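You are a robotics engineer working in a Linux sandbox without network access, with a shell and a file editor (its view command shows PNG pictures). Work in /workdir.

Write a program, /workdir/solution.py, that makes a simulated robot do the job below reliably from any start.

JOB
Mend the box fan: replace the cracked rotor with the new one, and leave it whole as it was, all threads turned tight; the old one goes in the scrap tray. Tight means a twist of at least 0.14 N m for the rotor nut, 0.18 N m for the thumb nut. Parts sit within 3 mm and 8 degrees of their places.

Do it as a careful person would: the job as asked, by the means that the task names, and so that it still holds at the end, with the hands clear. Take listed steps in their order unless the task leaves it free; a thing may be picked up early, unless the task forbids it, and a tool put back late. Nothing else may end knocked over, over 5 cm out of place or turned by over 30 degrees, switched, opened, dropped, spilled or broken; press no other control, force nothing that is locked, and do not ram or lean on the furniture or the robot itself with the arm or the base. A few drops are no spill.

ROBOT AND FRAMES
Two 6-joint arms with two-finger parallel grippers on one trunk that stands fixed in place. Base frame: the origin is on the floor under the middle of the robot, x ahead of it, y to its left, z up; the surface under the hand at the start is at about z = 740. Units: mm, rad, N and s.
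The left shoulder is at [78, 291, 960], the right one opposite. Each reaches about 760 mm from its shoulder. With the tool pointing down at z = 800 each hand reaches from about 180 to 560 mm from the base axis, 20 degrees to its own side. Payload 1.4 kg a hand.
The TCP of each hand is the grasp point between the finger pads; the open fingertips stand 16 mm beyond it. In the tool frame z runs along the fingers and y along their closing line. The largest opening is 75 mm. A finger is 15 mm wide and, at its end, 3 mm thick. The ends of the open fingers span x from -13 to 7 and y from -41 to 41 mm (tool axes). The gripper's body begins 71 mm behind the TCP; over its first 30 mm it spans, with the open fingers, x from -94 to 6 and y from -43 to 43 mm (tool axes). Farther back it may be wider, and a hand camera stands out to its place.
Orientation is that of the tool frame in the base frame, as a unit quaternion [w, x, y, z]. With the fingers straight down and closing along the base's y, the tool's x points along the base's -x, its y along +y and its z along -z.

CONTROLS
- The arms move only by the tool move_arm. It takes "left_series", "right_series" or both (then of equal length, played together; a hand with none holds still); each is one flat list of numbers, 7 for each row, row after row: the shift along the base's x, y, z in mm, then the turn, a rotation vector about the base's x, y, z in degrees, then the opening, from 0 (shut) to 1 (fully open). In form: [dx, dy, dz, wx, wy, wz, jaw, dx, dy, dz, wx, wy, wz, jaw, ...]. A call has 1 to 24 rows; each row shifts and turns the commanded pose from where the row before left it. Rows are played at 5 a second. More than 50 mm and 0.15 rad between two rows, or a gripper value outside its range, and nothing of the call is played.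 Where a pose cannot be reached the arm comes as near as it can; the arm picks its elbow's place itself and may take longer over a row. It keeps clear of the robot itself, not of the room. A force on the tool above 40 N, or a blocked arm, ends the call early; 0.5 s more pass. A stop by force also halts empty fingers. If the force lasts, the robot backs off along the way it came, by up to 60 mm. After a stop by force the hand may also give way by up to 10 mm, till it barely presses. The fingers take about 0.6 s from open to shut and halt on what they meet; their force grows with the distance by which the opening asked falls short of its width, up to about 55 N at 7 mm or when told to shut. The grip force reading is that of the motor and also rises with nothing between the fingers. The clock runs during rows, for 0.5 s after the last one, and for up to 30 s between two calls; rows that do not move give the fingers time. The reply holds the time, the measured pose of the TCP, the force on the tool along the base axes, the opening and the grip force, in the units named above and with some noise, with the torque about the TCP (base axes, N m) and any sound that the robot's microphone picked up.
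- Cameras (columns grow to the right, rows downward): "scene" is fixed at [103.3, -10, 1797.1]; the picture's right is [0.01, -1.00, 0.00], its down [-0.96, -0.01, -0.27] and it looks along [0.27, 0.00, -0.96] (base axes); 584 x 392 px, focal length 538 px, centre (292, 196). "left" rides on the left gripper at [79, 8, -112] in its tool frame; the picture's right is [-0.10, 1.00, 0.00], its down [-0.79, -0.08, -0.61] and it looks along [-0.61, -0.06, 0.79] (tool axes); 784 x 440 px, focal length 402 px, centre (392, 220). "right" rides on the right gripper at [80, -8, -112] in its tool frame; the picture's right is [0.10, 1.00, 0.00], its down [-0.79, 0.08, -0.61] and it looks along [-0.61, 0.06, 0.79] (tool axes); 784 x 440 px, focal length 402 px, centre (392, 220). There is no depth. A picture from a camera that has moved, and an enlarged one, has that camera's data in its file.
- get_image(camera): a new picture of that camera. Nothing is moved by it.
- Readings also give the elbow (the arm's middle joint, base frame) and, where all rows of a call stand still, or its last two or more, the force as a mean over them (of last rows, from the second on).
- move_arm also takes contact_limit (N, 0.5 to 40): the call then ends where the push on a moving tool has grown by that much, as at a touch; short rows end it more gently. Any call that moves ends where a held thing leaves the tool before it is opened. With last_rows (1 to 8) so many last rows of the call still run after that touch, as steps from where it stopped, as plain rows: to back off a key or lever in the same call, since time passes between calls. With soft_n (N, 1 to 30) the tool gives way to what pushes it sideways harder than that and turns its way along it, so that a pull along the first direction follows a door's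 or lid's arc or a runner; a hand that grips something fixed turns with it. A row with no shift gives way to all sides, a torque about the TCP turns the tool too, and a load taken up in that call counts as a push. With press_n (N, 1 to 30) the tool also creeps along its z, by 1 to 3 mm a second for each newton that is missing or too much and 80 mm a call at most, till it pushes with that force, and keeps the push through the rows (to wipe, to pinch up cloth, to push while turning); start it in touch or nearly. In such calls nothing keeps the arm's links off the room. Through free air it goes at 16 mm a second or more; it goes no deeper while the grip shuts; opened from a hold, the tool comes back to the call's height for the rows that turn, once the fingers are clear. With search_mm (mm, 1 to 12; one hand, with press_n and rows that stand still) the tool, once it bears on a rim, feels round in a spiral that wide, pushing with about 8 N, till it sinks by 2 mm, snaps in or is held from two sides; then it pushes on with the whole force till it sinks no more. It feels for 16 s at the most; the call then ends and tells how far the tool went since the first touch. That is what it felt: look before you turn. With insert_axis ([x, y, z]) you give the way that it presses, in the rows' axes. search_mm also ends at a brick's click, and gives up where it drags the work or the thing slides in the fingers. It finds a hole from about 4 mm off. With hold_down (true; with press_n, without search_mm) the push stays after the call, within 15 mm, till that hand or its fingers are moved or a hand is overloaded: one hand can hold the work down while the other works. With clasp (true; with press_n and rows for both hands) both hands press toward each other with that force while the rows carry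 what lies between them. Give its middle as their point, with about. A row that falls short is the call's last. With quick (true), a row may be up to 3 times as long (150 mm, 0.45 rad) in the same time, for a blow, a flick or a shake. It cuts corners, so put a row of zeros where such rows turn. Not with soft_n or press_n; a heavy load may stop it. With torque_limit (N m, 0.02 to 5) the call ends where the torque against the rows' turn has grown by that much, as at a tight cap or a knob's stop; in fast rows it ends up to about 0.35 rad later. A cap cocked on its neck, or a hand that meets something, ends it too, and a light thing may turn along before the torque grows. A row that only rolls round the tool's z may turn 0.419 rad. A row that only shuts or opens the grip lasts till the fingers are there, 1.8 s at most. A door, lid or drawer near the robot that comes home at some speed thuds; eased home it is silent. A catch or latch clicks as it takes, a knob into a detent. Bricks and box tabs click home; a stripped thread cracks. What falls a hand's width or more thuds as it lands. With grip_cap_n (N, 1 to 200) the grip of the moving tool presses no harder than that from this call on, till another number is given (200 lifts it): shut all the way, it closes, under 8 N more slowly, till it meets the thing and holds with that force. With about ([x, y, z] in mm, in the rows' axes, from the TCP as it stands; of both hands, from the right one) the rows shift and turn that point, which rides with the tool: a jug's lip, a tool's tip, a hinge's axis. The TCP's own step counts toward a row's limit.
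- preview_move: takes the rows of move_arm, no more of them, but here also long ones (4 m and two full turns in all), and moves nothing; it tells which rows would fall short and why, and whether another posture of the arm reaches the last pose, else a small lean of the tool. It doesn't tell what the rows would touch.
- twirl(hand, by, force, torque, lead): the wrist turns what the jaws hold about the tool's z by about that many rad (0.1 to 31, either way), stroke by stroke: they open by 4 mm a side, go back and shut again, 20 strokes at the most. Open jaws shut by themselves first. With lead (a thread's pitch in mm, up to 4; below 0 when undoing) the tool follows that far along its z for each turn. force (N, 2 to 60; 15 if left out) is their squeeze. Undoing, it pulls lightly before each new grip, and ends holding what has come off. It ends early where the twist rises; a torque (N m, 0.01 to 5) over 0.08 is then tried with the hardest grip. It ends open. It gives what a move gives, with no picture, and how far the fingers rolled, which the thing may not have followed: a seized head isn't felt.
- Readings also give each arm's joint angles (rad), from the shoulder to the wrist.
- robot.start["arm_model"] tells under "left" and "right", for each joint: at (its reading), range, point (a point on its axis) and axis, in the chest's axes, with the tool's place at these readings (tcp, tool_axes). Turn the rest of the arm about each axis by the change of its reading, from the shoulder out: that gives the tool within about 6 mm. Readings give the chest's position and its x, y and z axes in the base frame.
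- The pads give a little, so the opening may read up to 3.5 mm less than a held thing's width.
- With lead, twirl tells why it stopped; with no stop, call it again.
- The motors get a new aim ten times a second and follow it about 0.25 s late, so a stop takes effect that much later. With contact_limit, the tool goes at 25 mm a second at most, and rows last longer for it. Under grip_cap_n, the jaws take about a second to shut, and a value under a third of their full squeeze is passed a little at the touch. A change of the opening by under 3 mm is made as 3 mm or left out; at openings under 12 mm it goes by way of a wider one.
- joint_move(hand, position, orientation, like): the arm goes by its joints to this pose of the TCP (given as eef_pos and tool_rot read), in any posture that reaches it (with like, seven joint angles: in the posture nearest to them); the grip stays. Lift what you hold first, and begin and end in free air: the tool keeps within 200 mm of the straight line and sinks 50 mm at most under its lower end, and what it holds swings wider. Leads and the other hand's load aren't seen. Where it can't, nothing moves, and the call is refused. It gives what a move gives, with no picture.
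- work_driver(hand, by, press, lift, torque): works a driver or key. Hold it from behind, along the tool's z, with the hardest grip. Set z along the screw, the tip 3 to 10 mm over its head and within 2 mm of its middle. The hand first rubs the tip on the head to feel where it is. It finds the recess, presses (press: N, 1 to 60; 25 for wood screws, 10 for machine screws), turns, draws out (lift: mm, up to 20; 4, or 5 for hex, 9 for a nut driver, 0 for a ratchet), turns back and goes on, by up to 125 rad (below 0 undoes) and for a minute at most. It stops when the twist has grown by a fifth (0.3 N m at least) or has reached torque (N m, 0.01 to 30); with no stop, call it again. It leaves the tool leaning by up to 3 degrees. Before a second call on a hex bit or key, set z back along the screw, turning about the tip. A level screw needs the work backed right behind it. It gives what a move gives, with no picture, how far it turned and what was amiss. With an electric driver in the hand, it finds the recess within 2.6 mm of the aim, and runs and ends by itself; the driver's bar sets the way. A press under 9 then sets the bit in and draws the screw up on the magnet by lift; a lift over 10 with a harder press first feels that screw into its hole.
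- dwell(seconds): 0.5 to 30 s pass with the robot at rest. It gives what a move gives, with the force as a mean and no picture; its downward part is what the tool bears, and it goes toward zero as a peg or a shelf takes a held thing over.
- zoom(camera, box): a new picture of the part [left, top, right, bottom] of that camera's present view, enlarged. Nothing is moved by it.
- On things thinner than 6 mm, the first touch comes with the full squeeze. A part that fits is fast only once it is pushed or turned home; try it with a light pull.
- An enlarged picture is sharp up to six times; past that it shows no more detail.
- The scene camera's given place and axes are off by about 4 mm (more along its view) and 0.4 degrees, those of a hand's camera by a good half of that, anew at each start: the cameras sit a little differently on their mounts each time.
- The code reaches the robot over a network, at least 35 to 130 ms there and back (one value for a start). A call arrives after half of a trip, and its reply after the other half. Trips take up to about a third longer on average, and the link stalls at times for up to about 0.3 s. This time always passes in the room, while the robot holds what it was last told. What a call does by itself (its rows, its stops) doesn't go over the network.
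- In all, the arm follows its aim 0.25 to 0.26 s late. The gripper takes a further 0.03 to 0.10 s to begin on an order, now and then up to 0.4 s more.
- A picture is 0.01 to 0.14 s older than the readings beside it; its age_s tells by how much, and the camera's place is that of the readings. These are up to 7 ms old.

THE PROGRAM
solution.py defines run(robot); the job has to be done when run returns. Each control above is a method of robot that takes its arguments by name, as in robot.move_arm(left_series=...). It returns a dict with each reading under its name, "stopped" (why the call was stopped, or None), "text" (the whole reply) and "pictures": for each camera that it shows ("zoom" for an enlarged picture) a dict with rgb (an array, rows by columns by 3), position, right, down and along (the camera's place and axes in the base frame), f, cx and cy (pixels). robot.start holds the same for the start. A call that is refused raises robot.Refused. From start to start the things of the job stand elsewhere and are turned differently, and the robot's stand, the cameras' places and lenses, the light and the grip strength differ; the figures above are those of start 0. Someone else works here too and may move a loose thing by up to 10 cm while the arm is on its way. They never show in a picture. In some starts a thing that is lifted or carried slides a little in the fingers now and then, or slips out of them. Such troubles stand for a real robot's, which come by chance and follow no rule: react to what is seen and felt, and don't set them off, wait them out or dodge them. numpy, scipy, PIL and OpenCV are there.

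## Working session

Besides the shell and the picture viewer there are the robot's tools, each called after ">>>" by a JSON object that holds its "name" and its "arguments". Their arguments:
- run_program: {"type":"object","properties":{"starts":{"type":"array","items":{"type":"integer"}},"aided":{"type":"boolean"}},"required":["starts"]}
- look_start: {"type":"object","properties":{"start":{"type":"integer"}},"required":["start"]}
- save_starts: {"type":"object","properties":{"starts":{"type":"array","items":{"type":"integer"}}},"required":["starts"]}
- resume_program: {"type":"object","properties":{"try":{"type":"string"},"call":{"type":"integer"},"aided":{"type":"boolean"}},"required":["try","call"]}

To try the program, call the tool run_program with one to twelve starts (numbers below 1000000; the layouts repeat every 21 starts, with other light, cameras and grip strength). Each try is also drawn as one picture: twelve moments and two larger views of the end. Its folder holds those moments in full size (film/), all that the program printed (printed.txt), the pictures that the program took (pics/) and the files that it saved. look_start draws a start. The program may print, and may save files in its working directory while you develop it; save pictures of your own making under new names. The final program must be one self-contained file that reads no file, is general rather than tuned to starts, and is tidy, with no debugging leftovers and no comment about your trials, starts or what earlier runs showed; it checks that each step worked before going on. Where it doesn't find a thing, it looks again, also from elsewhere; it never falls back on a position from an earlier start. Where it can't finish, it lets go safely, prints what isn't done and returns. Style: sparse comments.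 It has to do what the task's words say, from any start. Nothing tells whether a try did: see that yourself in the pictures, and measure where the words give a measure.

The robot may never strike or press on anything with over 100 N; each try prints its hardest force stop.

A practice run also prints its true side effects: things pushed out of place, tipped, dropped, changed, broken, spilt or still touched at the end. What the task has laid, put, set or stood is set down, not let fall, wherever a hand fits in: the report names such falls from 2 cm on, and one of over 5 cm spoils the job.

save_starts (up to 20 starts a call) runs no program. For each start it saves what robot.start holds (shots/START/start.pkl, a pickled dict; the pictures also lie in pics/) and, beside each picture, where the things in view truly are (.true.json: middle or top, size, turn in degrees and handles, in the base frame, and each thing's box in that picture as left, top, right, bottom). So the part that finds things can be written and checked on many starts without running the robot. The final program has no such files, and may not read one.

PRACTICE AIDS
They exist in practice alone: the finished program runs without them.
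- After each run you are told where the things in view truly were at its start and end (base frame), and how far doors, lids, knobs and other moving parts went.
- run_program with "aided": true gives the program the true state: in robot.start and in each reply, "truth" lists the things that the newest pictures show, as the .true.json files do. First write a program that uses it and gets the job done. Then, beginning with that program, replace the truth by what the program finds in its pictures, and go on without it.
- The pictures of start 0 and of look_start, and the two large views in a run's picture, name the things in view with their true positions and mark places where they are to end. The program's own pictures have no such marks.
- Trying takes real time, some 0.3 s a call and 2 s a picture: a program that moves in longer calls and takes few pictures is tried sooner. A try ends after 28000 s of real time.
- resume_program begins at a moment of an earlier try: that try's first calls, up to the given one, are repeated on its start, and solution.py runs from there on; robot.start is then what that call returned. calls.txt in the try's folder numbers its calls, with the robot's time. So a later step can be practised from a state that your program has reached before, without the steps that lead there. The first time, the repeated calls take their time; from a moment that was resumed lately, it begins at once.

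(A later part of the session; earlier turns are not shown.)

```bash
cd /workdir; ls; ls src runs | head -80; cat src/a_core.py
```

```text
ba.py
blade.py
dev.py
dims.py
fanfit.py
fing.pkl
fing.py
kin.py
mont.py
old
pics
reach.py
runs
shots
solution.py
src
start0
t1.py
t2.py
t3.py
view
runs:
003_start3
004_start0
005_start0
005_start10
005_start5
005_start8
006_start8
007_start8
008_start10
009_start0
009_start4
009_start8
010_start8
011_start8
012_start8
013_start8
014_start8
015_start8
016_start8
017_start8
018_start8
019_start8

src:
a_core.py
b_models.py
c_arm.py
v0.py
"""Swap the cracked rotor of a box fan, guided by the two hand cameras.

Lengths are in mm; yaw and pitch of a tool are in degrees.
"""
import copy
import itertools

import cv2
import numpy as np
from scipy.spatial.transform import Rotation

UP = np.array([0.0, 0.0, 1.0])
TABLE = 740.0
TABLE_COLOUR = np.array([67.0, 100.0, 132.0])
CELL = 2.5
GRID = np.stack(np.meshgrid(np.arange(120, 760, CELL), np.arange(-700, 700, CELL), [0], indexing="ij"), -1)[:, :, 0]


class Trouble(Exception):
    """A step did not work out."""


# ---------------------------------------------------------------- geometry

def rot(vector):
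    return Rotation.from_rotvec(vector).as_matrix()


def rotvec(matrix):
    return Rotation.from_matrix(matrix).as_rotvec()


def spin(degrees):
    return rot(UP * np.radians(degrees))


def unit(vector):
    return vector / (np.linalg.norm(vector, axis=-1, keepdims=True) + 1e-12)


def heading(vector):
    return np.degrees(np.arctan2(vector[1], vector[0]))


def wrap(angle, period=360):
    return (angle + period / 2) % period - period / 2


def apart(a, b):
    """Distance as seen from above."""
    return np.linalg.norm((np.asarray(a) - b)[..., :2], axis=-1)


def at_height(point, z):
    return np.array([point[0], point[1], z])


def ring(radius, z, count, start=0.0, end=360.0):
    a = np.radians(start + (np.arange(count) + 0.5) / count * (end - start))
    return np.stack([radius * np.cos(a), radius * np.sin(a), np.full(count, float(z))], 1)


class Pose:
    def __init__(self, t=(0, 0, 0), R=np.eye(3)):
        self.t, self.R = np.array(t, float), R

    def __call__(self, points):
        return np.asarray(points, float) @ self.R.T + self.t

    def __matmul__(self, other):
        return Pose(self(other.t), self.R @ other.R)

    def __add__(self, shift):
        return Pose(self.t + shift, self.R)

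    def inverse(self):
        return Pose(-self.R.T @ self.t, self.R.T)

    def nudged(self, step, pivot):
        """Shifted by step[:3] and turned by step[3:] about the pivot."""
        turn = rot(step[3:6])
        return Pose(turn @ (self.t - pivot) + pivot + step[:3], turn @ self.R)

    def step_to(self, other, pivot):
        change = other @ self.inverse()
        return np.concatenate([change(pivot) - pivot, rotvec(change.R)])

    @property
    def yaw(self):
        return heading(self.R[:, 0])

    @property
    def tilt(self):
        return np.degrees(np.arccos(np.clip(self.R[2, 2], -1, 1)))


def spread(shift, turn, axes=np.eye(3)):
    """Covariance of a pose from its likely errors (mm, degrees) along the given axes."""
    both = np.kron(np.eye(2), axes)
    return both @ np.diag(np.concatenate([shift, np.radians(turn)]) ** 2) @ both.T


# ---------------------------------------------------------------- pictures

def above(value, level, width):
    return 1 / (1 + np.exp(np.clip((level - value) / width, -30, 30)))


def tones(rgb):
    """Brightness, and the log ratios of green to red and of green to blue."""
    log = np.log(np.maximum(rgb, 0) + 3.0)
    return rgb.mean(-1), log[..., 1] - log[..., 0], log[..., 1] - log[..., 2]


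def colour(bright=(None, None), to_red=(None, None), to_blue=(None, None)):
    def test(rgb):
        score = 1.0
        for value, (low, high), width in zip(tones(rgb), (bright, to_red, to_blue), (7, 0.028, 0.025)):
            if low is not None:
                score = score * above(value, low, width)
            if high is not None:
                score = score * above(-value, -high, width)
        return score * np.ones(rgb.shape[:-1])
    return test


def other(test):
    return lambda rgb: 1 - test(rgb)


def between(inner, outer=None):
    """Test for an edge from one colour to another, or to anything else."""
    outer = outer or other(inner)
    return lambda inside, outside: inner(inside) * outer(outside)


ANY = colour()
BLUE = colour(to_red=(0.17, None), to_blue=(None, -0.15))
GREEN = colour((45, None), (0.14, None), (-0.04, None))
DARK = colour((None, 85), (-0.12, 0.2), (-0.17, None))
PALE = colour((80, None), (-0.12, 0.22), (-0.17, 0.17))
BROWN = colour((35, None), (-0.3, 0.08), (0.22, None))
ORANGE = colour((25, None), (-1.0, -0.33), (0.25, None))
RED = colour((25, None), (None, -0.5), (None, 0.22))


def dark_rim(inside, outside):
    bright = inside.mean(-1)
    return np.maximum(DARK(inside), above(-bright, -26, 3)) * np.maximum(
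        BLUE(outside) * above(bright, 26, 3), above(outside.mean(-1) - 1.2 * bright, 4, 2))


class View:
    """A picture, colour-balanced on the table top, with the pose of its camera."""

    def __init__(self, picture, camera, gain=None):
        rgb = picture["rgb"].astype(np.float32)
        small = cv2.blur(rgb, (5, 5))[::4, ::4]
        bright, to_red, to_blue = tones(small)
        table = small[(to_blue < -0.14) & (to_red > 0.12) & (bright > 40)]
        if len(table) > 300:
            gain = TABLE_COLOUR / np.median(table, 0)
        self.gain = np.ones(3) if gain is None else gain
        self.rgb = rgb * self.gain.astype(np.float32)
        self.camera, self.focal = camera, picture["f"]
        self.centre = np.array([picture["cx"], picture["cy"]]) - 0.5
        self.clear = np.zeros(rgb.shape[:2], np.float32)
        self.clear[4:-4, 4:-4] = 1

    def project(self, points):
        local = (np.asarray(points, float) - self.camera.t) @ self.camera.R
        return local[..., :2] / np.maximum(local[..., 2:], 1) * self.focal + self.centre

    def ray(self, pixels):
        flat = (np.asarray(pixels, float) - self.centre) / self.focal
        return unit(np.concatenate([flat, np.ones_like(flat[..., :1])], -1)) @ self.camera.R.T

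    def on_plane(self, pixels, z):
        ray = self.ray(pixels)
        return self.camera.t + ray * (z - self.camera.t[2]) / np.minimum(ray[..., 2:], -0.02)

    def sample(self, image, pixels):
        grid = pixels.reshape(len(pixels), -1, 2).astype(np.float32)
        values = cv2.remap(image, grid[..., 0], grid[..., 1], cv2.INTER_LINEAR)
        return values.reshape(pixels.shape[:-1] + image.shape[2:])

    def outline(self, points):
        return cv2.convexHull(np.clip(self.project(points), -5000, 5000).astype(np.int32))

    def without(self, solids):
        view = copy.copy(self)
        view.clear = self.clear.copy()
        for solid in solids:
            if ((solid - self.camera.t) @ self.camera.R[:, 2]).max() > 20:
                cv2.fillConvexPoly(view.clear, self.outline(solid), 0)
        return view

    def chart(self, test, z):
        """How well each place of the table's grid, raised to z, matches a colour, and whether it is in view."""
        pixels = self.project(GRID + UP * z)
        seen = (self.sample(self.clear, pixels) > 0.99) & (apart(GRID, self.camera.t) < 2.5 * (self.camera.t[2] - z))
        return (test(self.sample(cv2.blur(self.rgb, (3, 3)), pixels)) * seen).astype(np.float32), seen

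    def spots(self, test, z, inner, outer, count=5):
        """Places where a disc of one colour stands out from the band around it, best first."""
        match, seen = self.chart(test, z)
        reach = int(outer[1] / CELL) + 1
        radius = CELL * np.hypot(*np.mgrid[-reach:reach + 1, -reach:reach + 1])
        score = 0
        for sign, kernel in ((1, radius <= inner), (-1, (radius >= outer[0]) & (radius <= outer[1]))):
            kernel = (kernel / kernel.sum()).astype(np.float32)
            share = cv2.filter2D(seen.astype(np.float32), -1, kernel)
            score = score + sign * cv2.filter2D(match, -1, kernel) / np.maximum(share, 0.7 if sign > 0 else 0.3)
        places = []
        while len(places) < count and score.max() > 0.35:
            places.append(GRID[np.unravel_index(score.argmax(), score.shape)] + UP * z)
            score[apart(GRID, places[-1]) < outer[0]] = 0
        return places


# ---------------------------------------------------------------- fitting models to pictures

class Edges:
    """Points on a model's edges: place, tangent, outward side, and a test of the colours across."""

    def __init__(self):
        self.rows = np.zeros((0, 11))
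        self.tests = []

    point = property(lambda self: self.rows[:, 0:3])
    along = property(lambda self: self.rows[:, 3:6])
    out = property(lambda self: self.rows[:, 6:9])
    kind = property(lambda self: self.rows[:, 9])
    loose = property(lambda self: self.rows[:, 10:])

    def add(self, points, along, out, test, loose=False):
        if test not in self.tests:
            self.tests.append(test)
        rows = np.zeros((len(points), 11))
        rows[:, 0:3], rows[:, 3:6], rows[:, 6:9] = points, along, out
        rows[:, 9:] = self.tests.index(test), loose
        self.rows = np.vstack([self.rows, rows])

    def line(self, a, b, out, test, count, margin=0.04, loose=False):
        share = np.linspace(margin, 1 - margin, count)[:, None]
        self.add(a + share * (b - a), unit(b - a), out, test, loose)

    def circle(self, centre, radius, test, count, start=0.0, end=360.0, side=1):
        out = ring(1, 0, count, start, end)
        self.add(centre + radius * out, np.cross(UP, out), side * out, test)

    def silhouette(self, solid, eye, test, spacing=1.5):
        corners = solid[cv2.convexHull(flatten(solid, solid, eye), returnPoints=False)[:, 0]]
        closed = np.vstack([corners, corners[:1]])
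        steps = np.diff(closed, axis=0)
        length = np.concatenate([[0], np.cumsum(np.linalg.norm(steps, axis=1))])
        marks = np.arange(spacing / 2, length[-1], spacing)
        points = np.stack([np.interp(marks, length, axis) for axis in closed.T], 1)
        self.add(points, unit(steps[np.searchsorted(length, marks) - 1]), unit(points - solid.mean(0)), test)

    def keep(self, chosen):
        self.rows = self.rows[chosen]
        return self


def flatten(points, solid, eye):
    """Points as seen from the eye, in mm on a plane through the solid."""
    towards = solid.mean(0) - eye
    across = unit(np.cross(towards, [0.3, 0.9, 0.1]))
    rays = points - eye
    rays = rays * (towards @ towards / np.maximum(rays @ towards, 1))[:, None]
    return (rays @ np.stack([across, np.cross(unit(towards), across)], 1)).astype(np.float32)


def covered(points, solid, eye, margin=0.0):
    """Which points lie within a convex solid's outline, seen from the eye."""
    hull = cv2.convexHull(flatten(solid, solid, eye))
    depths = [cv2.pointPolygonTest(hull, (float(u), float(v)), True) for u, v in flatten(points, solid, eye)]
    return np.array(depths) > -margin


def find_edges(view, edges, pose, reach):
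    """For each model point, the best edge pixel within reach, its normal and its strength."""
    pixels = view.project(pose(edges.point))
    tangent = unit(view.project(pose(edges.point + 0.1 * edges.along)) - pixels)
    normal = tangent[:, ::-1] * [1, -1]
    normal *= np.sign(((view.project(pose(edges.point + 0.1 * edges.out)) - pixels) * normal).sum(1))[:, None]
    offsets = np.arange(-reach - 4, reach + 5)
    probes = pixels[:, None] + offsets[None, :, None] * normal[:, None]
    profile = sum(view.sample(view.rgb, probes + k * tangent[:, None]) for k in (-1.5, -0.5, 0.5, 1.5)) / 4

    def at(shift):
        return profile[:, 4 + shift:len(offsets) - 4 + shift]

    inside, outside = (at(-2) + at(-3)) / 2, (at(2) + at(3)) / 2
    slope = [((at(k + 1) - at(k - 1)) * unit(outside - inside)).sum(-1) for k in (-1, 0, 1)]
    score = np.minimum(slope[1], np.linalg.norm(outside - inside, axis=-1))
    score = np.minimum(score, 60 + 0.1 * score) * ((slope[1] >= slope[0]) & (slope[1] > slope[2]))
    score *= np.sqrt(130 / np.clip((inside + outside).mean(-1), 40, 130))
    for kind, test in enumerate(edges.tests):
        chosen = edges.kind == kind
        score[chosen] *= test(inside[chosen], outside[chosen])
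    score *= view.sample(view.clear, probes[:, 4:-4]) > 0.99
    best = np.argmax(score * np.exp(-0.5 * (offsets[4:-4] / (0.8 * reach + 0.5)) ** 2), 1)
    rows = np.arange(len(pixels))
    before, peak, after = (s[rows, best] for s in slope)
    fraction = np.clip(0.5 * (before - after) / np.minimum(before - 2 * peak + after, -1e-6), -0.6, 0.6)
    return pixels + (offsets[4 + best] + fraction)[:, None] * normal, normal, score[rows, best]


class Fit:
    """The pose of an edge model that best agrees with a view and with what was expected."""

    LOOSE = np.array([0.8, 0.8, 0.01])

    def __init__(self, view, model, expected, cov, pivot, start=None, reaches=(8, 5, 3, 2, 2)):
        weight = np.diag(np.concatenate([np.zeros(6), self.LOOSE ** -2]))
        weight[:6, :6] = np.linalg.inv(cov)
        state = np.concatenate([expected.step_to(start or expected, pivot), np.zeros(3)])
        probes = np.diag([1e-2] * 3 + [1e-4] * 3 + [1e-2, 1e-2, 1e-4])
        for reach in reaches:
            pose = expected.nudged(state, pivot)
            edges = model(pose.inverse()(view.camera.t))
            edges.keep(view.sample(view.clear, view.project(pose(edges.point))) > 0.99)
            self.visible = len(edges.rows)
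            if self.visible < 8:
                self.pose, self.cov, self.good, self.share = pose, cov, 0, 0.0
                return
            goal, normal, strength = find_edges(view, edges, pose, reach + 2 * int(edges.loose.any()))

            def misses(s):
                shift = np.append(s[6:8], 0) + s[8] * np.cross(UP, edges.point)
                pixels = view.project(expected.nudged(s, pivot)(edges.point + edges.loose * shift))
                return ((pixels - goal) * normal).sum(1)

            for rounds in range(4):
                miss = misses(state)
                slopes = np.stack([(misses(state + p) - miss) / p.sum() for p in probes], 1)
                trust = (strength > 7) / (1 + (miss / max(0.6, reach / (2 + rounds))) ** 2) ** 2
                trust /= (1.5 * max(1, reach / 2)) ** 2
                information = slopes.T @ (slopes * trust[:, None]) + weight
                state = state - np.linalg.solve(information, slopes.T @ (trust * miss) + weight @ state)
        self.pose = expected.nudged(state, pivot)
        self.cov = np.linalg.inv(information)[:6, :6]
        self.good = int(((strength > 7) & (np.abs(misses(state)) < 1)).sum())
        self.share = self.good / self.visible


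def align(view, patches, poses, span, step=4):
    """Of the poses, each swung about the camera by up to span pixels, the one whose colours match best."""
    def shrink(image):
        return cv2.resize(image, None, fx=1 / step, fy=1 / step, interpolation=cv2.INTER_AREA)

    half = int(span / step)
    size = 2 * half + 1
    maps = [np.pad(shrink(((test(view.rgb) - 0.45) * view.clear).astype(np.float32)), size) for _, test in patches]
    best_score, best = -np.inf, None
    for pose in poses:
        scores = np.zeros((size, size))
        for (points, _), image in zip(patches, maps):
            for u, v in np.round((view.project(pose(points)) + 0.5) / step - 0.5).astype(int) + size - half:
                if 0 <= u <= image.shape[1] - size and 0 <= v <= image.shape[0] - size:
                    scores += image[v:v + size, u:u + size]
        if scores.max() > best_score:
            best_score, best = scores.max(), (pose, np.unravel_index(scores.argmax(), scores.shape))
    pose, (row, column) = best
    middle = view.project(pose(patches[0][0].mean(0)))
    swing = np.cross(view.ray(middle), view.ray(middle + (np.array([column, row]) - half) * step))
    return pose.nudged(np.concatenate([np.zeros(3), swing]), view.camera.t)
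```

```bash
cd /workdir; cat src/b_models.py
```

```text
# ---------------------------------------------------------------- the fingers, as the hand camera sees them

CAMERA_MOUNT = Pose([79.27, 7.79, -110.96], Rotation.from_matrix(
    [[-0.0973, -0.7871, -0.6092], [0.9953, -0.077, -0.0596], [0, -0.6121, 0.7908]]).as_matrix())
FINGER_CORNERS = np.array([
    [5.75, -2.55, 16.14], [5.88, -7.33, -11.34], [6.29, -25.74, -56.36], [4.26, -0.3, 17.07],
    [-7.8, 0.57, 13.35], [-55.31, -2.45, -40.03], [5.45, 2.75, 16.74], [6.13, 7.38, -11.88],
    [5.71, 23.47, -49.1], [3.53, 25.14, -62.87], [3.45, 0.46, 18.37], [-9.55, -0.33, 11.5],
    [-45.08, 1.85, -28.63], [7.83, -31.02, -64.37], [7.67, -11.47, -64.25]])
FINGER_LINES = [
    (0, 1, (0, -1, 0), 12), (1, 2, (0, -1, 0), 25), (3, 4, (0, 1, 0), 5), (4, 5, (0, 1, 0), 25),
    (6, 7, (0, 1, 0), 12), (7, 8, (0, 1, 0), 20), (8, 9, (0, 1, 0), 10), (10, 11, (0, -1, 0), 5),
    (11, 12, (0, -1, 0), 25), (13, 14, (0, 0, 1), 12), (0, 3, (1, 0, 1), 2), (6, 10, (1, 0, 1), 2)]


def finger_corners(gap, mirror):
    corners = FINGER_CORNERS.copy()
    corners[:6, 1] -= gap / 2
    corners[6:, 1] += gap / 2
    return corners * [1, mirror, 1]


def finger_edges(gap, mirror):
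    edges, corners, rim = Edges(), finger_corners(gap, mirror), between(DARK)
    for a, b, out, count in FINGER_LINES:
        edges.line(corners[a], corners[b], np.multiply(out, [1, mirror, 1]), rim, count, 0.15 if count > 2 else 0.35)
    return edges


def mask_fingers(view, mount, gap, mirror):
    tool = view.camera @ mount.inverse()
    pixels = view.project(tool(finger_corners(gap, mirror)))
    for chain in ([2, 1, 0, 3, 4, 5], [9, 8, 7, 6, 10, 11, 12]):
        side = pixels[chain]
        shape = np.vstack([side, [side[-1, 0], 9000], [side[0, 0], 9000]]).astype(np.int32)
        cv2.fillPoly(view.clear, [shape], 0)
        cv2.polylines(view.clear, [shape], True, 0, 7)
    cv2.fillConvexPoly(view.clear, view.outline(tool(block((6, 6), (-200, 200), (-100, -62)))), 0)


# ---------------------------------------------------------------- the fan (origin on the table, under the shaft)

def block(xs, ys, zs):
    return np.array(list(itertools.product(xs, ys, zs)), float)


def lathe(*rings):
    return np.vstack([ring(radius, z, 36) for radius, z in rings])


PLATE = np.array([80.1, 94.8, 7.0])
CASE_HALF, CASE_CORNER, CASE_TOP, CASE_HOLE = 70.0, 11.4, 60.4, 61.7
CORNERS = np.array([[1, 1, 0], [-1, 1, 0], [-1, -1, 0], [1, -1, 0]], float)
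STUDS = 57 * CORNERS
SIDES = np.array([[1, 0, 0], [0, 1, 0], [-1, 0, 0], [0, -1, 0]], float)
CASE_SOLID = np.vstack([lathe((CASE_CORNER, 8), (CASE_CORNER, CASE_TOP)) + c * (CASE_HALF - CASE_CORNER)
                        for c in CORNERS])
FAN_SOLID = np.vstack([block((-84, 84), (-99, 99), (0, 28)), block((-72, 72), (-72, 72), (84,))])


def fan_edges(eye, hole):
    edges, straight = Edges(), CASE_HALF - CASE_CORNER
    on_green, off_green, off_plate = between(GREEN, GREEN), between(GREEN), between(PALE)
    for out in SIDES:
        along = np.cross(UP, out)
        middle, half = out * PLATE + UP * PLATE, along * PLATE
        edges.line(middle - half, middle + half, out, off_plate, 24, loose=True)
    edges.keep(~covered(edges.point, CASE_SOLID, eye, 2))
    for out in SIDES:
        middle, half = out * CASE_HALF + UP * CASE_TOP, np.cross(UP, out) * straight
        edges.line(middle - half, middle + half, out, on_green if eye @ out > CASE_HALF + 8 else off_green, 40, 0.01)
    for k, corner in enumerate(CORNERS):
        centre = corner * straight + UP * CASE_TOP
        edges.circle(centre, CASE_CORNER, between(GREEN, ANY), 8, 90 * k, 90 * k + 90)
        slant = np.degrees(np.arccos(CASE_CORNER / max(apart(eye, centre), CASE_CORNER)))
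        for angle in heading(eye - centre) + np.array([-slant, slant]):
            out = spin(angle)[:, 0]
            if (out * corner)[:2].min() > 0:
                edges.line(centre + CASE_CORNER * out - 40 * UP, centre + CASE_CORNER * out, out, off_green, 12)
    if hole:
        edges.circle(UP * CASE_TOP, CASE_HOLE, between(GREEN, ANY), 90, side=-1)
    return edges


def fan_patches(eye):
    """Points that should look green, pale and blue."""
    grid = block(np.arange(-66, 67, 6), np.arange(-66, 67, 6), (CASE_TOP,))
    green = [grid[(apart(grid, 0) > 66) & (np.min([apart(grid, stud) for stud in STUDS], 0) > 16)]]
    pale, blue = [], []
    run = np.linspace(-1, 1, 15)[:, None]
    for out in SIDES:
        along = np.cross(UP, out) * run
        if eye @ out > CASE_HALF + 5:
            green += [out * CASE_HALF + 55 * along + UP * z for z in (35, 52)]
        pale.append((out + along) * (PLATE - 4) + UP * PLATE)
        blue += [(out + along) * (PLATE + margin) for margin in (6, 14)]
        if eye @ out < CASE_HALF:
            blue.append((out + 0.7 * along) * (CASE_HALF + 6) + UP * CASE_TOP)
    pale, blue = np.vstack(pale), np.vstack(blue)
    blue = blue[~covered(blue, CASE_SOLID, eye, 2) & ~covered(blue, block(*np.outer(PLATE, [-1, 1])), eye, 2)]
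    return [(np.vstack(green), GREEN), (pale[~covered(pale, CASE_SOLID, eye, 2)], PALE), (blue, BLUE)]


# ---------------------------------------------------------------- loose parts (origin in the middle of the underside)

class Part:
    """A thing on the table or in the fan. The parts of the fan are gripped from above, across a round head.

    width: what the fingers read on the head; grip: its height; squeeze: how much less is asked of the fingers;
    mark: height, radius and surrounding band of the patch of colour by which it is found;
    period: the turn that makes it look the same; stem: how far it slides down its stud or shaft.
    """

    period = 0
    squeeze = 4.5

    def __init__(self, name, tint, seat=(0, 0, 0), mounted=True):
        self.name, self.tint = name, tint
        self.rim = dark_rim if tint is DARK else between(tint)
        self.seat, self.mounted = np.array(seat, float), mounted
        self.pose, self.lost = None, not mounted

    def edges(self, eye):
        edges = Edges()
        for solid in self.solids:
            first = len(edges.rows)
            edges.silhouette(solid, eye, self.rim, max(1.5, self.radius / 25))
            seen = np.ones(len(edges.rows), bool)
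            for cover in self.solids:
                if cover is not solid:
                    seen[first:] &= ~covered(edges.point[first:], cover, eye, 0.3)
            edges.keep(seen)
        return edges

    def patches(self, eye):
        rim = self.edges(eye)
        sideways = unit(np.cross(rim.along, rim.point - eye)) * self.radius / 7
        sideways *= np.sign((sideways * rim.out).sum(1))[:, None]
        return [(rim.point - sideways, self.tint), (rim.point + sideways, other(self.tint))]


class Nut(Part):
    """Right-hand thread of 1 mm pitch; it rests on the thread's start at `travel` over its seat."""

    travel, stem, radius = 6.0, 6.0, 14.0


class ThumbNut(Nut):
    width, height, grip, twist = 24.1, 20.0, 14.0, 0.18
    mark = (14, 10, (27, 34))
    solids = [lathe((12.7, 9.7), (12.7, 18.9), (11.9, 19.7)), lathe((8.1, 0), (8.1, 9))]


class RotorNut(Nut):
    width, height, grip, twist = 26.1, 15.0, 9.8, 0.14
    mark = (8, 11, (25, 32))
    solids = [lathe((12.7, 0), (13.6, 0.8), (13.6, 14), (12.6, 15))]


class Rotor(Part):
    width, height, grip, radius, stem, period = 34.3, 22.0, 21.3, 57.0, 34.0, 360 / 7
    mark = (7, 46, (64, 76))
    hub = lathe((18, 0), (18, 21), (17, 22))
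    blade = np.array([spin(angle) @ [radius, 0, z] for radius, angle, z in [
        (18, 6.0, 10.3), (33, 13.0, 10.8), (47.9, 16.5, 10.8), (54.7, 12.9, 9.6), (57, 7.7, 8.1),
        (57, -8.3, 4.3), (55, -14.4, 2.7), (48.1, -22.1, 1.3), (33, -26.0, 1.4), (18, -31.5, 1.5)]])
    blades = np.einsum("kij,nj->kni", [spin(k * 360 / 7) for k in range(7)], blade)
    solids = [hub, *blades]

    def edges(self, eye):
        edges = Edges()
        for blade in self.blades:
            for a, b in zip(blade, blade[1:]):
                edges.line(a, b, unit((a + b) / 2 - blade.mean(0)), self.rim, int(apart(a, b) / 3.5) + 1, 0.2)
        edges.keep(~covered(edges.point, self.hub, eye, 1))
        edges.circle(UP * 22, 17, between(ANY, ANY), 24)
        return edges

    def patches(self, eye):
        inner = np.vstack([blade.mean(0) + 0.7 * (blade - blade.mean(0)) for blade in self.blades])
        gaps = np.vstack([ring(62, 6, 42), ring(50, 6, 7, -3, 357), ring(55, 6, 7, -1, 359)])
        return [(np.vstack([inner, ring(12, 22, 12)]), self.tint),
                (gaps[~covered(gaps, self.hub, eye, 1)], other(self.tint))]


class Guard(Part):
    width, height, grip, radius, stem, period, squeeze = 28.2, 14.0, 13.0, 90.0, 15.0, 90.0, 6.0
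    mark = (9, 11, (26, 34))
    knob = lathe((15, 0), (15, 12.3), (14, 13.3))
    eyelet = lathe((8.5, 0), (8.5, 3))
    solids = [knob, *(eyelet + STUDS[:, None])]

    def edges(self, eye):
        edges, metal = Edges(), between(other(BLUE), ANY)
        wires = np.vstack([ring(radius, 2.75, 36) for radius in (62.9, 50.9, 38.9)])
        along = unit(np.cross(UP, wires))
        for side in (-1, 1):
            out = side * unit(np.cross(along, wires - eye))
            edges.add(wires + 0.62 * out, along, out, metal)
        for stud in STUDS:
            edges.circle(stud + 3 * UP, 8.5, metal, 28)
            edges.circle(stud + 3 * UP, 3.5, metal, 12, side=-1)
        edges.keep(~covered(edges.point, self.knob, eye, 1))
        edges.silhouette(self.knob, eye, self.rim)
        return edges

    def patches(self, eye):
        return [(np.vstack([ring(12, 13, 16), ring(6, 13, 6), ring(15, 5, 8, heading(eye) - 60, heading(eye) + 60)]), GREEN),
                (np.vstack([ring(6.2, 3, 12) + stud for stud in STUDS]), other(BLUE)),
                (np.vstack([ring(13, 1.5, 12) + stud for stud in STUDS]), BLUE)]


class Tray(Part):
    height, radius, floor, period = 35.0, 115.0, 4.0, 90.0
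    mark = (20, 75, (125, 140))
    solids = [np.vstack([lathe((6, 0), (7, 35)) + 78 * corner for corner in CORNERS])]
```

```bash
cd /workdir; cat src/c_arm.py; cat dev.py
```

```text
# ---------------------------------------------------------------- the arms

GRIP = Pose([-1.5, 0, 10])
FULL_GAP = 75.0
CARRY_HEIGHT = TABLE + 122
SHELF_FRONT, SHELF_TOP = 178.0, 900.0


def aim(point, yaw, pitch):
    """Pose of the grip point, the fingers down and the wrist leaning by pitch toward the camera's side."""
    return Pose(point, spin(yaw) @ rot([0, -np.radians(pitch), 0]) @ np.diag([-1.0, 1, -1]))


def tool_yaw(pose):
    return heading(pose.R[:, 1]) - 90


def hand_shape(gap):
    """Points on the outside of the open fingers, the gripper's body and the camera."""
    side = gap / 2 + 4
    finger = np.array([[6, side, 17], [-9, side, 12], [6, side + 5, -12], [-30, side + 3, -12],
                       [6, side + 24, -56], [-55, side + 5, -40]])
    body = block((6, -44, -94), (-48, 0, 48), (-68,))
    camera = block((-24, 24), (-28, 0, 28), (-24, 24)) + CAMERA_MOUNT.t * [1, 0, 1]
    return np.vstack([finger, finger * [1, -1, 1], body, camera]) - GRIP.t


class Chain:
    """Kinematics of one arm, up to the grip point."""

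    def __init__(self, start, side):
        model = start["arm_model"][side]
        chest = Pose(start["chest position"], np.array(start["chest axes"]).T)
        self.used = [i for i, (low, high) in enumerate(model["range"]) if high > low]
        self.home = np.array(model["at"])[self.used]
        self.limits = np.array(model["range"])[self.used]
        self.points = chest(model["point"])[self.used]
        self.axes = unit(np.array(model["axis"])[self.used] @ chest.R.T)
        self.grip = chest @ Pose(model["tcp"], rot(rotvec(np.array(model["tool_axes"]).T))) @ GRIP

    def forward(self, joints):
        """The grip's pose and its Jacobian."""
        link, axes, points = Pose(), [], []
        for axis, point, turn in zip(self.axes, self.points, rot(self.axes * (joints - self.home)[:, None])):
            axes.append(link.R @ axis)
            points.append(link(point))
            link = link @ Pose(point - turn @ point, turn)
        pose = link @ self.grip
        return pose, np.vstack([np.cross(axes, pose.t - points).T, np.transpose(axes)])

    def inverse(self, goal, joints):
        scale = np.array([1, 1, 1, 200, 200, 200])
        for _ in range(30):
            pose, jacobian = self.forward(joints)
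            miss, jacobian = pose.step_to(goal, pose.t) * scale, jacobian * scale[:, None]
            if np.linalg.norm(miss) < 0.1:
                break
            step = np.linalg.solve(jacobian.T @ jacobian + 25 * np.eye(6), jacobian.T @ miss)
            joints = joints + step / max(1, np.abs(step).max() / 0.4)
        inside = (joints > self.limits[:, 0] + 0.08).all() and (joints < self.limits[:, 1] - 0.08).all()
        return joints, np.linalg.norm(miss) < 0.5 and inside and joints[2] > 0.45


class Drift:
    """Kalman filter of how the true grip pose, taken against the fan's case, differs from the reading.

    States: offset, slope and play of each joint; shift of the tool; shift and turn of the base; the case's slack.
    """

    PLAY = np.radians([0.2, 0.12, 0.15, 0.15, 0.15, 0.2])
    SLACK = np.array([0.7, 0.7, np.radians(0.5)])
    MIDDLE = np.array([0.7, 0.7, 1.3, 1.1, 1.57, 0.5])

    def __init__(self, chain):
        self.chain, self.last, self.pivot = chain, chain.home, np.zeros(3)
        self.state = np.zeros(28)
        self.cov = np.diag(np.concatenate([np.radians([1.5, 1.5, 1.5, 2.5, 2, 3] + [0.3] * 6), self.PLAY,
                                           [1, 1, 1, 20, 20, 5, np.radians(3)], self.SLACK]) ** 2)

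    def memory(self, joints):
        return np.exp(-np.abs(joints - self.last) / 0.25)

    def correct(self, reading, joints):
        """The likely true pose, and its slopes by the states."""
        offset, slope, play, tool, base, slack = np.split(self.state, [6, 12, 18, 21, 25])
        lever = joints - self.MIDDLE
        plain, _ = self.chain.forward(joints)
        bent, jacobian = self.chain.forward(joints + offset + slope * lever + play * self.memory(joints))
        pose = Pose(reading.t + bent.t - plain.t + bent.R @ tool, bent.R @ plain.R.T @ reading.R)
        pose = pose.nudged(np.array([*(base[:2] + slack[:2]), base[2], 0, 0, base[3] + slack[2]]), self.pivot)
        frame = np.column_stack([np.eye(6, 3), np.concatenate([np.cross(UP, pose.t - self.pivot), UP])])
        return pose, np.hstack([jacobian, jacobian * lever, jacobian, np.eye(6, 3) @ bent.R, frame, frame[:, [0, 1, 3]]])

    def advance(self, reading, joints):
        """Let play and slack wander; returns the covariance of the pose."""
        keep = np.concatenate([np.ones(12), self.memory(joints), np.ones(7), np.full(3, 0.85)])
        size = np.concatenate([np.zeros(12), self.PLAY, np.zeros(7), self.SLACK])
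        self.state, self.last = self.state * keep, joints
        self.cov = self.cov * np.outer(keep, keep) + np.diag((1.1 - keep ** 2) * size ** 2)
        slopes = self.correct(reading, joints)[1]
        return slopes @ self.cov @ slopes.T

    def learn(self, reading, joints, seen, seen_cov):
        for _ in range(3):
            pose, slopes = self.correct(reading, joints)
            prior = slopes @ self.cov @ slopes.T
            gain = self.cov @ slopes.T @ np.linalg.inv(prior)
            self.state = self.state + gain @ pose.step_to(seen, pose.t)
        shrink = np.eye(28) - gain @ slopes
        self.cov = shrink @ self.cov @ shrink.T + gain @ seen_cov @ gain.T


class Hand:
    def __init__(self, robot, side):
        self.robot, self.side, self.mirror = robot, side, 1 if side == "left" else -1
        self.chain = Chain(robot.start, side)
        self.drift = Drift(self.chain)
        flip = np.diag([1, self.mirror, 1])
        self.mount = Pose(flip @ CAMERA_MOUNT.t, flip @ CAMERA_MOUNT.R @ np.diag([self.mirror, 1, 1]))
        self.read(robot.start)
        self.command, self.asked_gap = self.reading, FULL_GAP
        self.gain, self.resting = None, False
        self.part, self.hold = None, None

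    def read(self, reply):
        w, x, y, z = reply[self.side + "_tool_rot"]
        self.reading = Pose(reply[self.side + "_eef_pos"], Rotation.from_quat([x, y, z, w]).as_matrix()) @ GRIP
        self.joints = np.array(reply[self.side + "_joint angles"])[self.chain.used]
        self.gap, self.squeeze = reply[self.side + "_opening"], reply[self.side + "_grasp_force"]
        self.twist = reply[self.side + "_wrist_torque"][2]

    @property
    def pose(self):
        return self.drift.correct(self.reading, self.joints)[0]

    @property
    def camera(self):
        return self.pose @ GRIP.inverse() @ self.mount

    def bearing(self, point):
        return heading(point - self.chain.points[0])

    def distance(self, point):
        return apart(point, self.chain.points[0])

    def grips(self, part):
        return self.squeeze > 8 and abs(self.gap - part.width) < 2.5

    def solve(self, goal, joints=None):
        """The reading at which the grip is truly at the goal, its joints, and whether the arm can go there."""
        reading = goal
        if joints is None:
            joints = self.chain.inverse(aim(goal.t, self.bearing(goal.t), 20), self.chain.home)[0]
        for _ in range(3):
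            joints, fine = self.chain.inverse(reading, joints)
            error = self.drift.correct(reading, joints)[0] @ reading.inverse()
            reading = error.inverse() @ goal
        camera = (reading @ GRIP.inverse() @ self.mount).t
        return reading, joints, fine and (camera[0] > SHELF_FRONT or camera[2] > SHELF_TOP)

    def reaches(self, *goals):
        return all(self.distance(goal.t) < 640 and self.solve(goal)[2] for goal in goals)

    def sweep(self, point, pitch):
        """The range of yaw through which the tool can turn about an upright axis."""
        middle, ends = self.bearing(point), []
        _, start, fine = self.solve(aim(point, middle, pitch))
        for step in (-6, 6):
            joints, yaw, going = start, middle, fine
            while going and abs(yaw - middle) < 107:
                _, joints, going = self.solve(aim(point, yaw + step, pitch), joints)
                yaw += step * going
            ends.append(yaw)
        return ends

    def path(self, start, goal, step=45.0, turn=8.0):
        yaws = [self.bearing(p.t) + wrap(tool_yaw(p) - self.bearing(p.t)) for p in (start, goal)]
        lean = spin(-yaws[0]) @ start.R
        bend = rotvec(spin(-yaws[1]) @ goal.R @ lean.T)
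        angle = np.hypot(yaws[1] - yaws[0], np.degrees(np.linalg.norm(bend)))
        count = int(np.ceil(max(np.linalg.norm(goal.t - start.t) / step, angle / turn, 0.5)))
        return [Pose(start.t + s * (goal.t - start.t), spin(yaws[0] + s * (yaws[1] - yaws[0])) @ rot(s * bend) @ lean)
                for s in np.arange(1, count + 1) / count]

    def play(self, steps, **options):
        """Play poses and finger gaps. Returns whether a limit given in the options ended the move."""
        rows, joints = [], self.joints
        for step in steps:
            move, count = np.zeros(6), 1
            if isinstance(step, Pose):
                goal, joints, _ = self.solve(step, joints)
                before, after = self.command @ GRIP.inverse(), goal @ GRIP.inverse()
                move = before.step_to(after, before.t) * np.repeat([1, 180 / np.pi], 3)
                count = int(max(np.linalg.norm(move[:3]) / 49, np.linalg.norm(move[3:]) / 8.5)
                            / (3 if options.get("quick") else 1)) + 1
                self.command = goal
            else:
                self.asked_gap = step
            rows += [[*(move / count), self.asked_gap / FULL_GAP]] * count
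        self.resting = False
        for first in range(0, len(rows), 24):
            reply = self.robot.move_arm(**{self.side + "_series": np.ravel(rows[first:first + 24]).tolist()}, **options)
            self.read(reply)
            if reply["stopped"] or "out of reach" in reply["text"]:
                self.command, self.asked_gap = self.reading, rows[first][6] * FULL_GAP
                if "was asked" in (reply["stopped"] or "") or "torque" in (reply["stopped"] or ""):
                    return True
                raise Trouble(reply["stopped"] or "a pose is out of reach")
        return False

    def go(self, goal, step=45.0, **options):
        return self.play(self.path(self.pose, goal, step, 22 if options.get("quick") else 8), **options)

    def travel(self, goal, gap=None):
        """Up, across and down to a pose in free air."""
        start, steps = self.pose, [] if gap is None or gap == self.asked_gap else [gap]
        route = [start, goal]
        if apart(start.t, goal.t) > 12 or abs(wrap(tool_yaw(start) - tool_yaw(goal))) > 10:
            route[1:1] = [p + UP * max(0, CARRY_HEIGHT - p.t[2]) for p in (start, goal)]
        for a, b in zip(route, route[1:]):
            if np.linalg.norm(a.step_to(b, a.t)) > 1e-3:
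                steps += self.path(a, b, 45, 8 if self.part else 20)
        self.play(steps, quick=not self.part)
        self.catch_up(0.5)

    def catch_up(self, share):
        """Take the lag of the free tool into account from now on."""
        self.command = self.command.nudged(share * self.command.step_to(self.reading, self.command.t), self.command.t)

    def settle(self, goal, within=0.6, tries=4):
        for _ in range(tries):
            miss = self.pose.step_to(goal, goal.t)
            if np.linalg.norm(miss[:2]) < within and abs(miss[2]) < 1.5 * within and np.linalg.norm(miss[3:]) < 0.006:
                return
            self.catch_up(0.7)
            self.go(goal)

    def rest(self):
        if not self.resting:
            self.travel(aim([270, 430 * self.mirror, TABLE + 190], 0, 15))
            self.resting = True

    def look(self, fingers=False):
        reply = self.robot.get_image(camera=self.side)
        self.read(reply)
        view = View(reply["pictures"][self.side], self.camera, self.gain)
        self.gain = view.gain
        if not fingers:
            mask_fingers(view, self.mount, self.gap, self.mirror)
        return view

    def calibrate(self):
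        """Find from the fingers' outline how the camera sits on its mount."""
        view = self.look(fingers=True)
        view.camera = self.mount
        fit = Fit(view, lambda eye: finger_edges(self.gap, self.mirror), Pose(), spread([2.5] * 3, [0.17] * 3),
                  self.mount.t, reaches=(22, 14, 8, 4, 2, 2))
        if fit.share > 0.6:
            self.mount = fit.pose.inverse() @ self.mount
        return fit.share > 0.6
import sys,pickle,glob,json,os
import numpy as np,cv2
from PIL import Image
for _f in ('a_core','b_models','c_arm','d_job'):
    if os.path.exists('/workdir/src/%s.py'%_f): exec(compile(open('/workdir/src/%s.py'%_f).read(),'/workdir/src/%s.py'%_f,'exec'))
np.set_printoptions(precision=2,suppress=True,linewidth=170)
def save(ims,out='view/a.png',cols=2,scale=1):
    ims=[cv2.resize(i,None,fx=scale,fy=scale,interpolation=cv2.INTER_AREA if scale<1 else cv2.INTER_CUBIC) if scale!=1 else i for i in ims]
    h=max(i.shape[0] for i in ims);w=max(i.shape[1] for i in ims)
    W=np.zeros((h*((len(ims)+cols-1)//cols),w*cols,3),np.uint8)
    for k,i in enumerate(ims): W[(k//cols)*h:(k//cols)*h+i.shape[0],(k%cols)*w:(k%cols)*w+i.shape[1]]=i
    Image.fromarray(W).save(out)
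def dots(im,uv,col,sc=1,r=1):
    for u in np.atleast_2d(uv):
        if np.all(np.abs(u)<1e4): cv2.circle(im,(int(((u[0]+.5)*sc-.5)*16),int(((u[1]+.5)*sc-.5)*16)),int(r*16),col,-1,cv2.LINE_AA,4)
def big(rgb,sc): return cv2.resize(rgb,None,fx=sc,fy=sc,interpolation=cv2.INTER_CUBIC)
def oldlog(n): return pickle.load(open(glob.glob('/workdir/runs/%s*/log.pkl'%n)[0],'rb'))
def oldview(l):
    v=View(l['pic'],Pose(l['vp'],l['vR']),l['gain']); v.raw=l['pic']['rgb']
    if 'mask_fingers' in globals(): mask_fingers(v,Pose(*l['mount']),l['open'],1 if l['side']=='left' else -1)
    v.tool=v.camera@Pose(*l['mount']).inverse()
    return v
def overlay(v,model,pose,sc=1,crop=None):
    im=big(v.raw,sc); E=model(pose.inverse()(v.camera.t)); uv=v.project(pose(E.point)); vis=v.sample(v.clear,uv)>0.99
    goal,n,s=find_edges(v,E,pose,2); ok=(s>7)&(np.linalg.norm(goal-uv,axis=1)<1)
    dots(im,uv[vis&~ok],(255,0,0),sc,1); dots(im,uv[vis&ok],(0,255,0),sc,1)
    if crop:
        c=(v.project(pose(E.point.mean(0)))*sc).astype(int); im=np.pad(im,((crop,crop),(crop,crop),(0,0))); c=np.clip(c,0,[v.raw.shape[1]*sc,v.raw.shape[0]*sc]); im=im[c[1]:c[1]+2*crop,c[0]:c[0]+2*crop]
    return im
```

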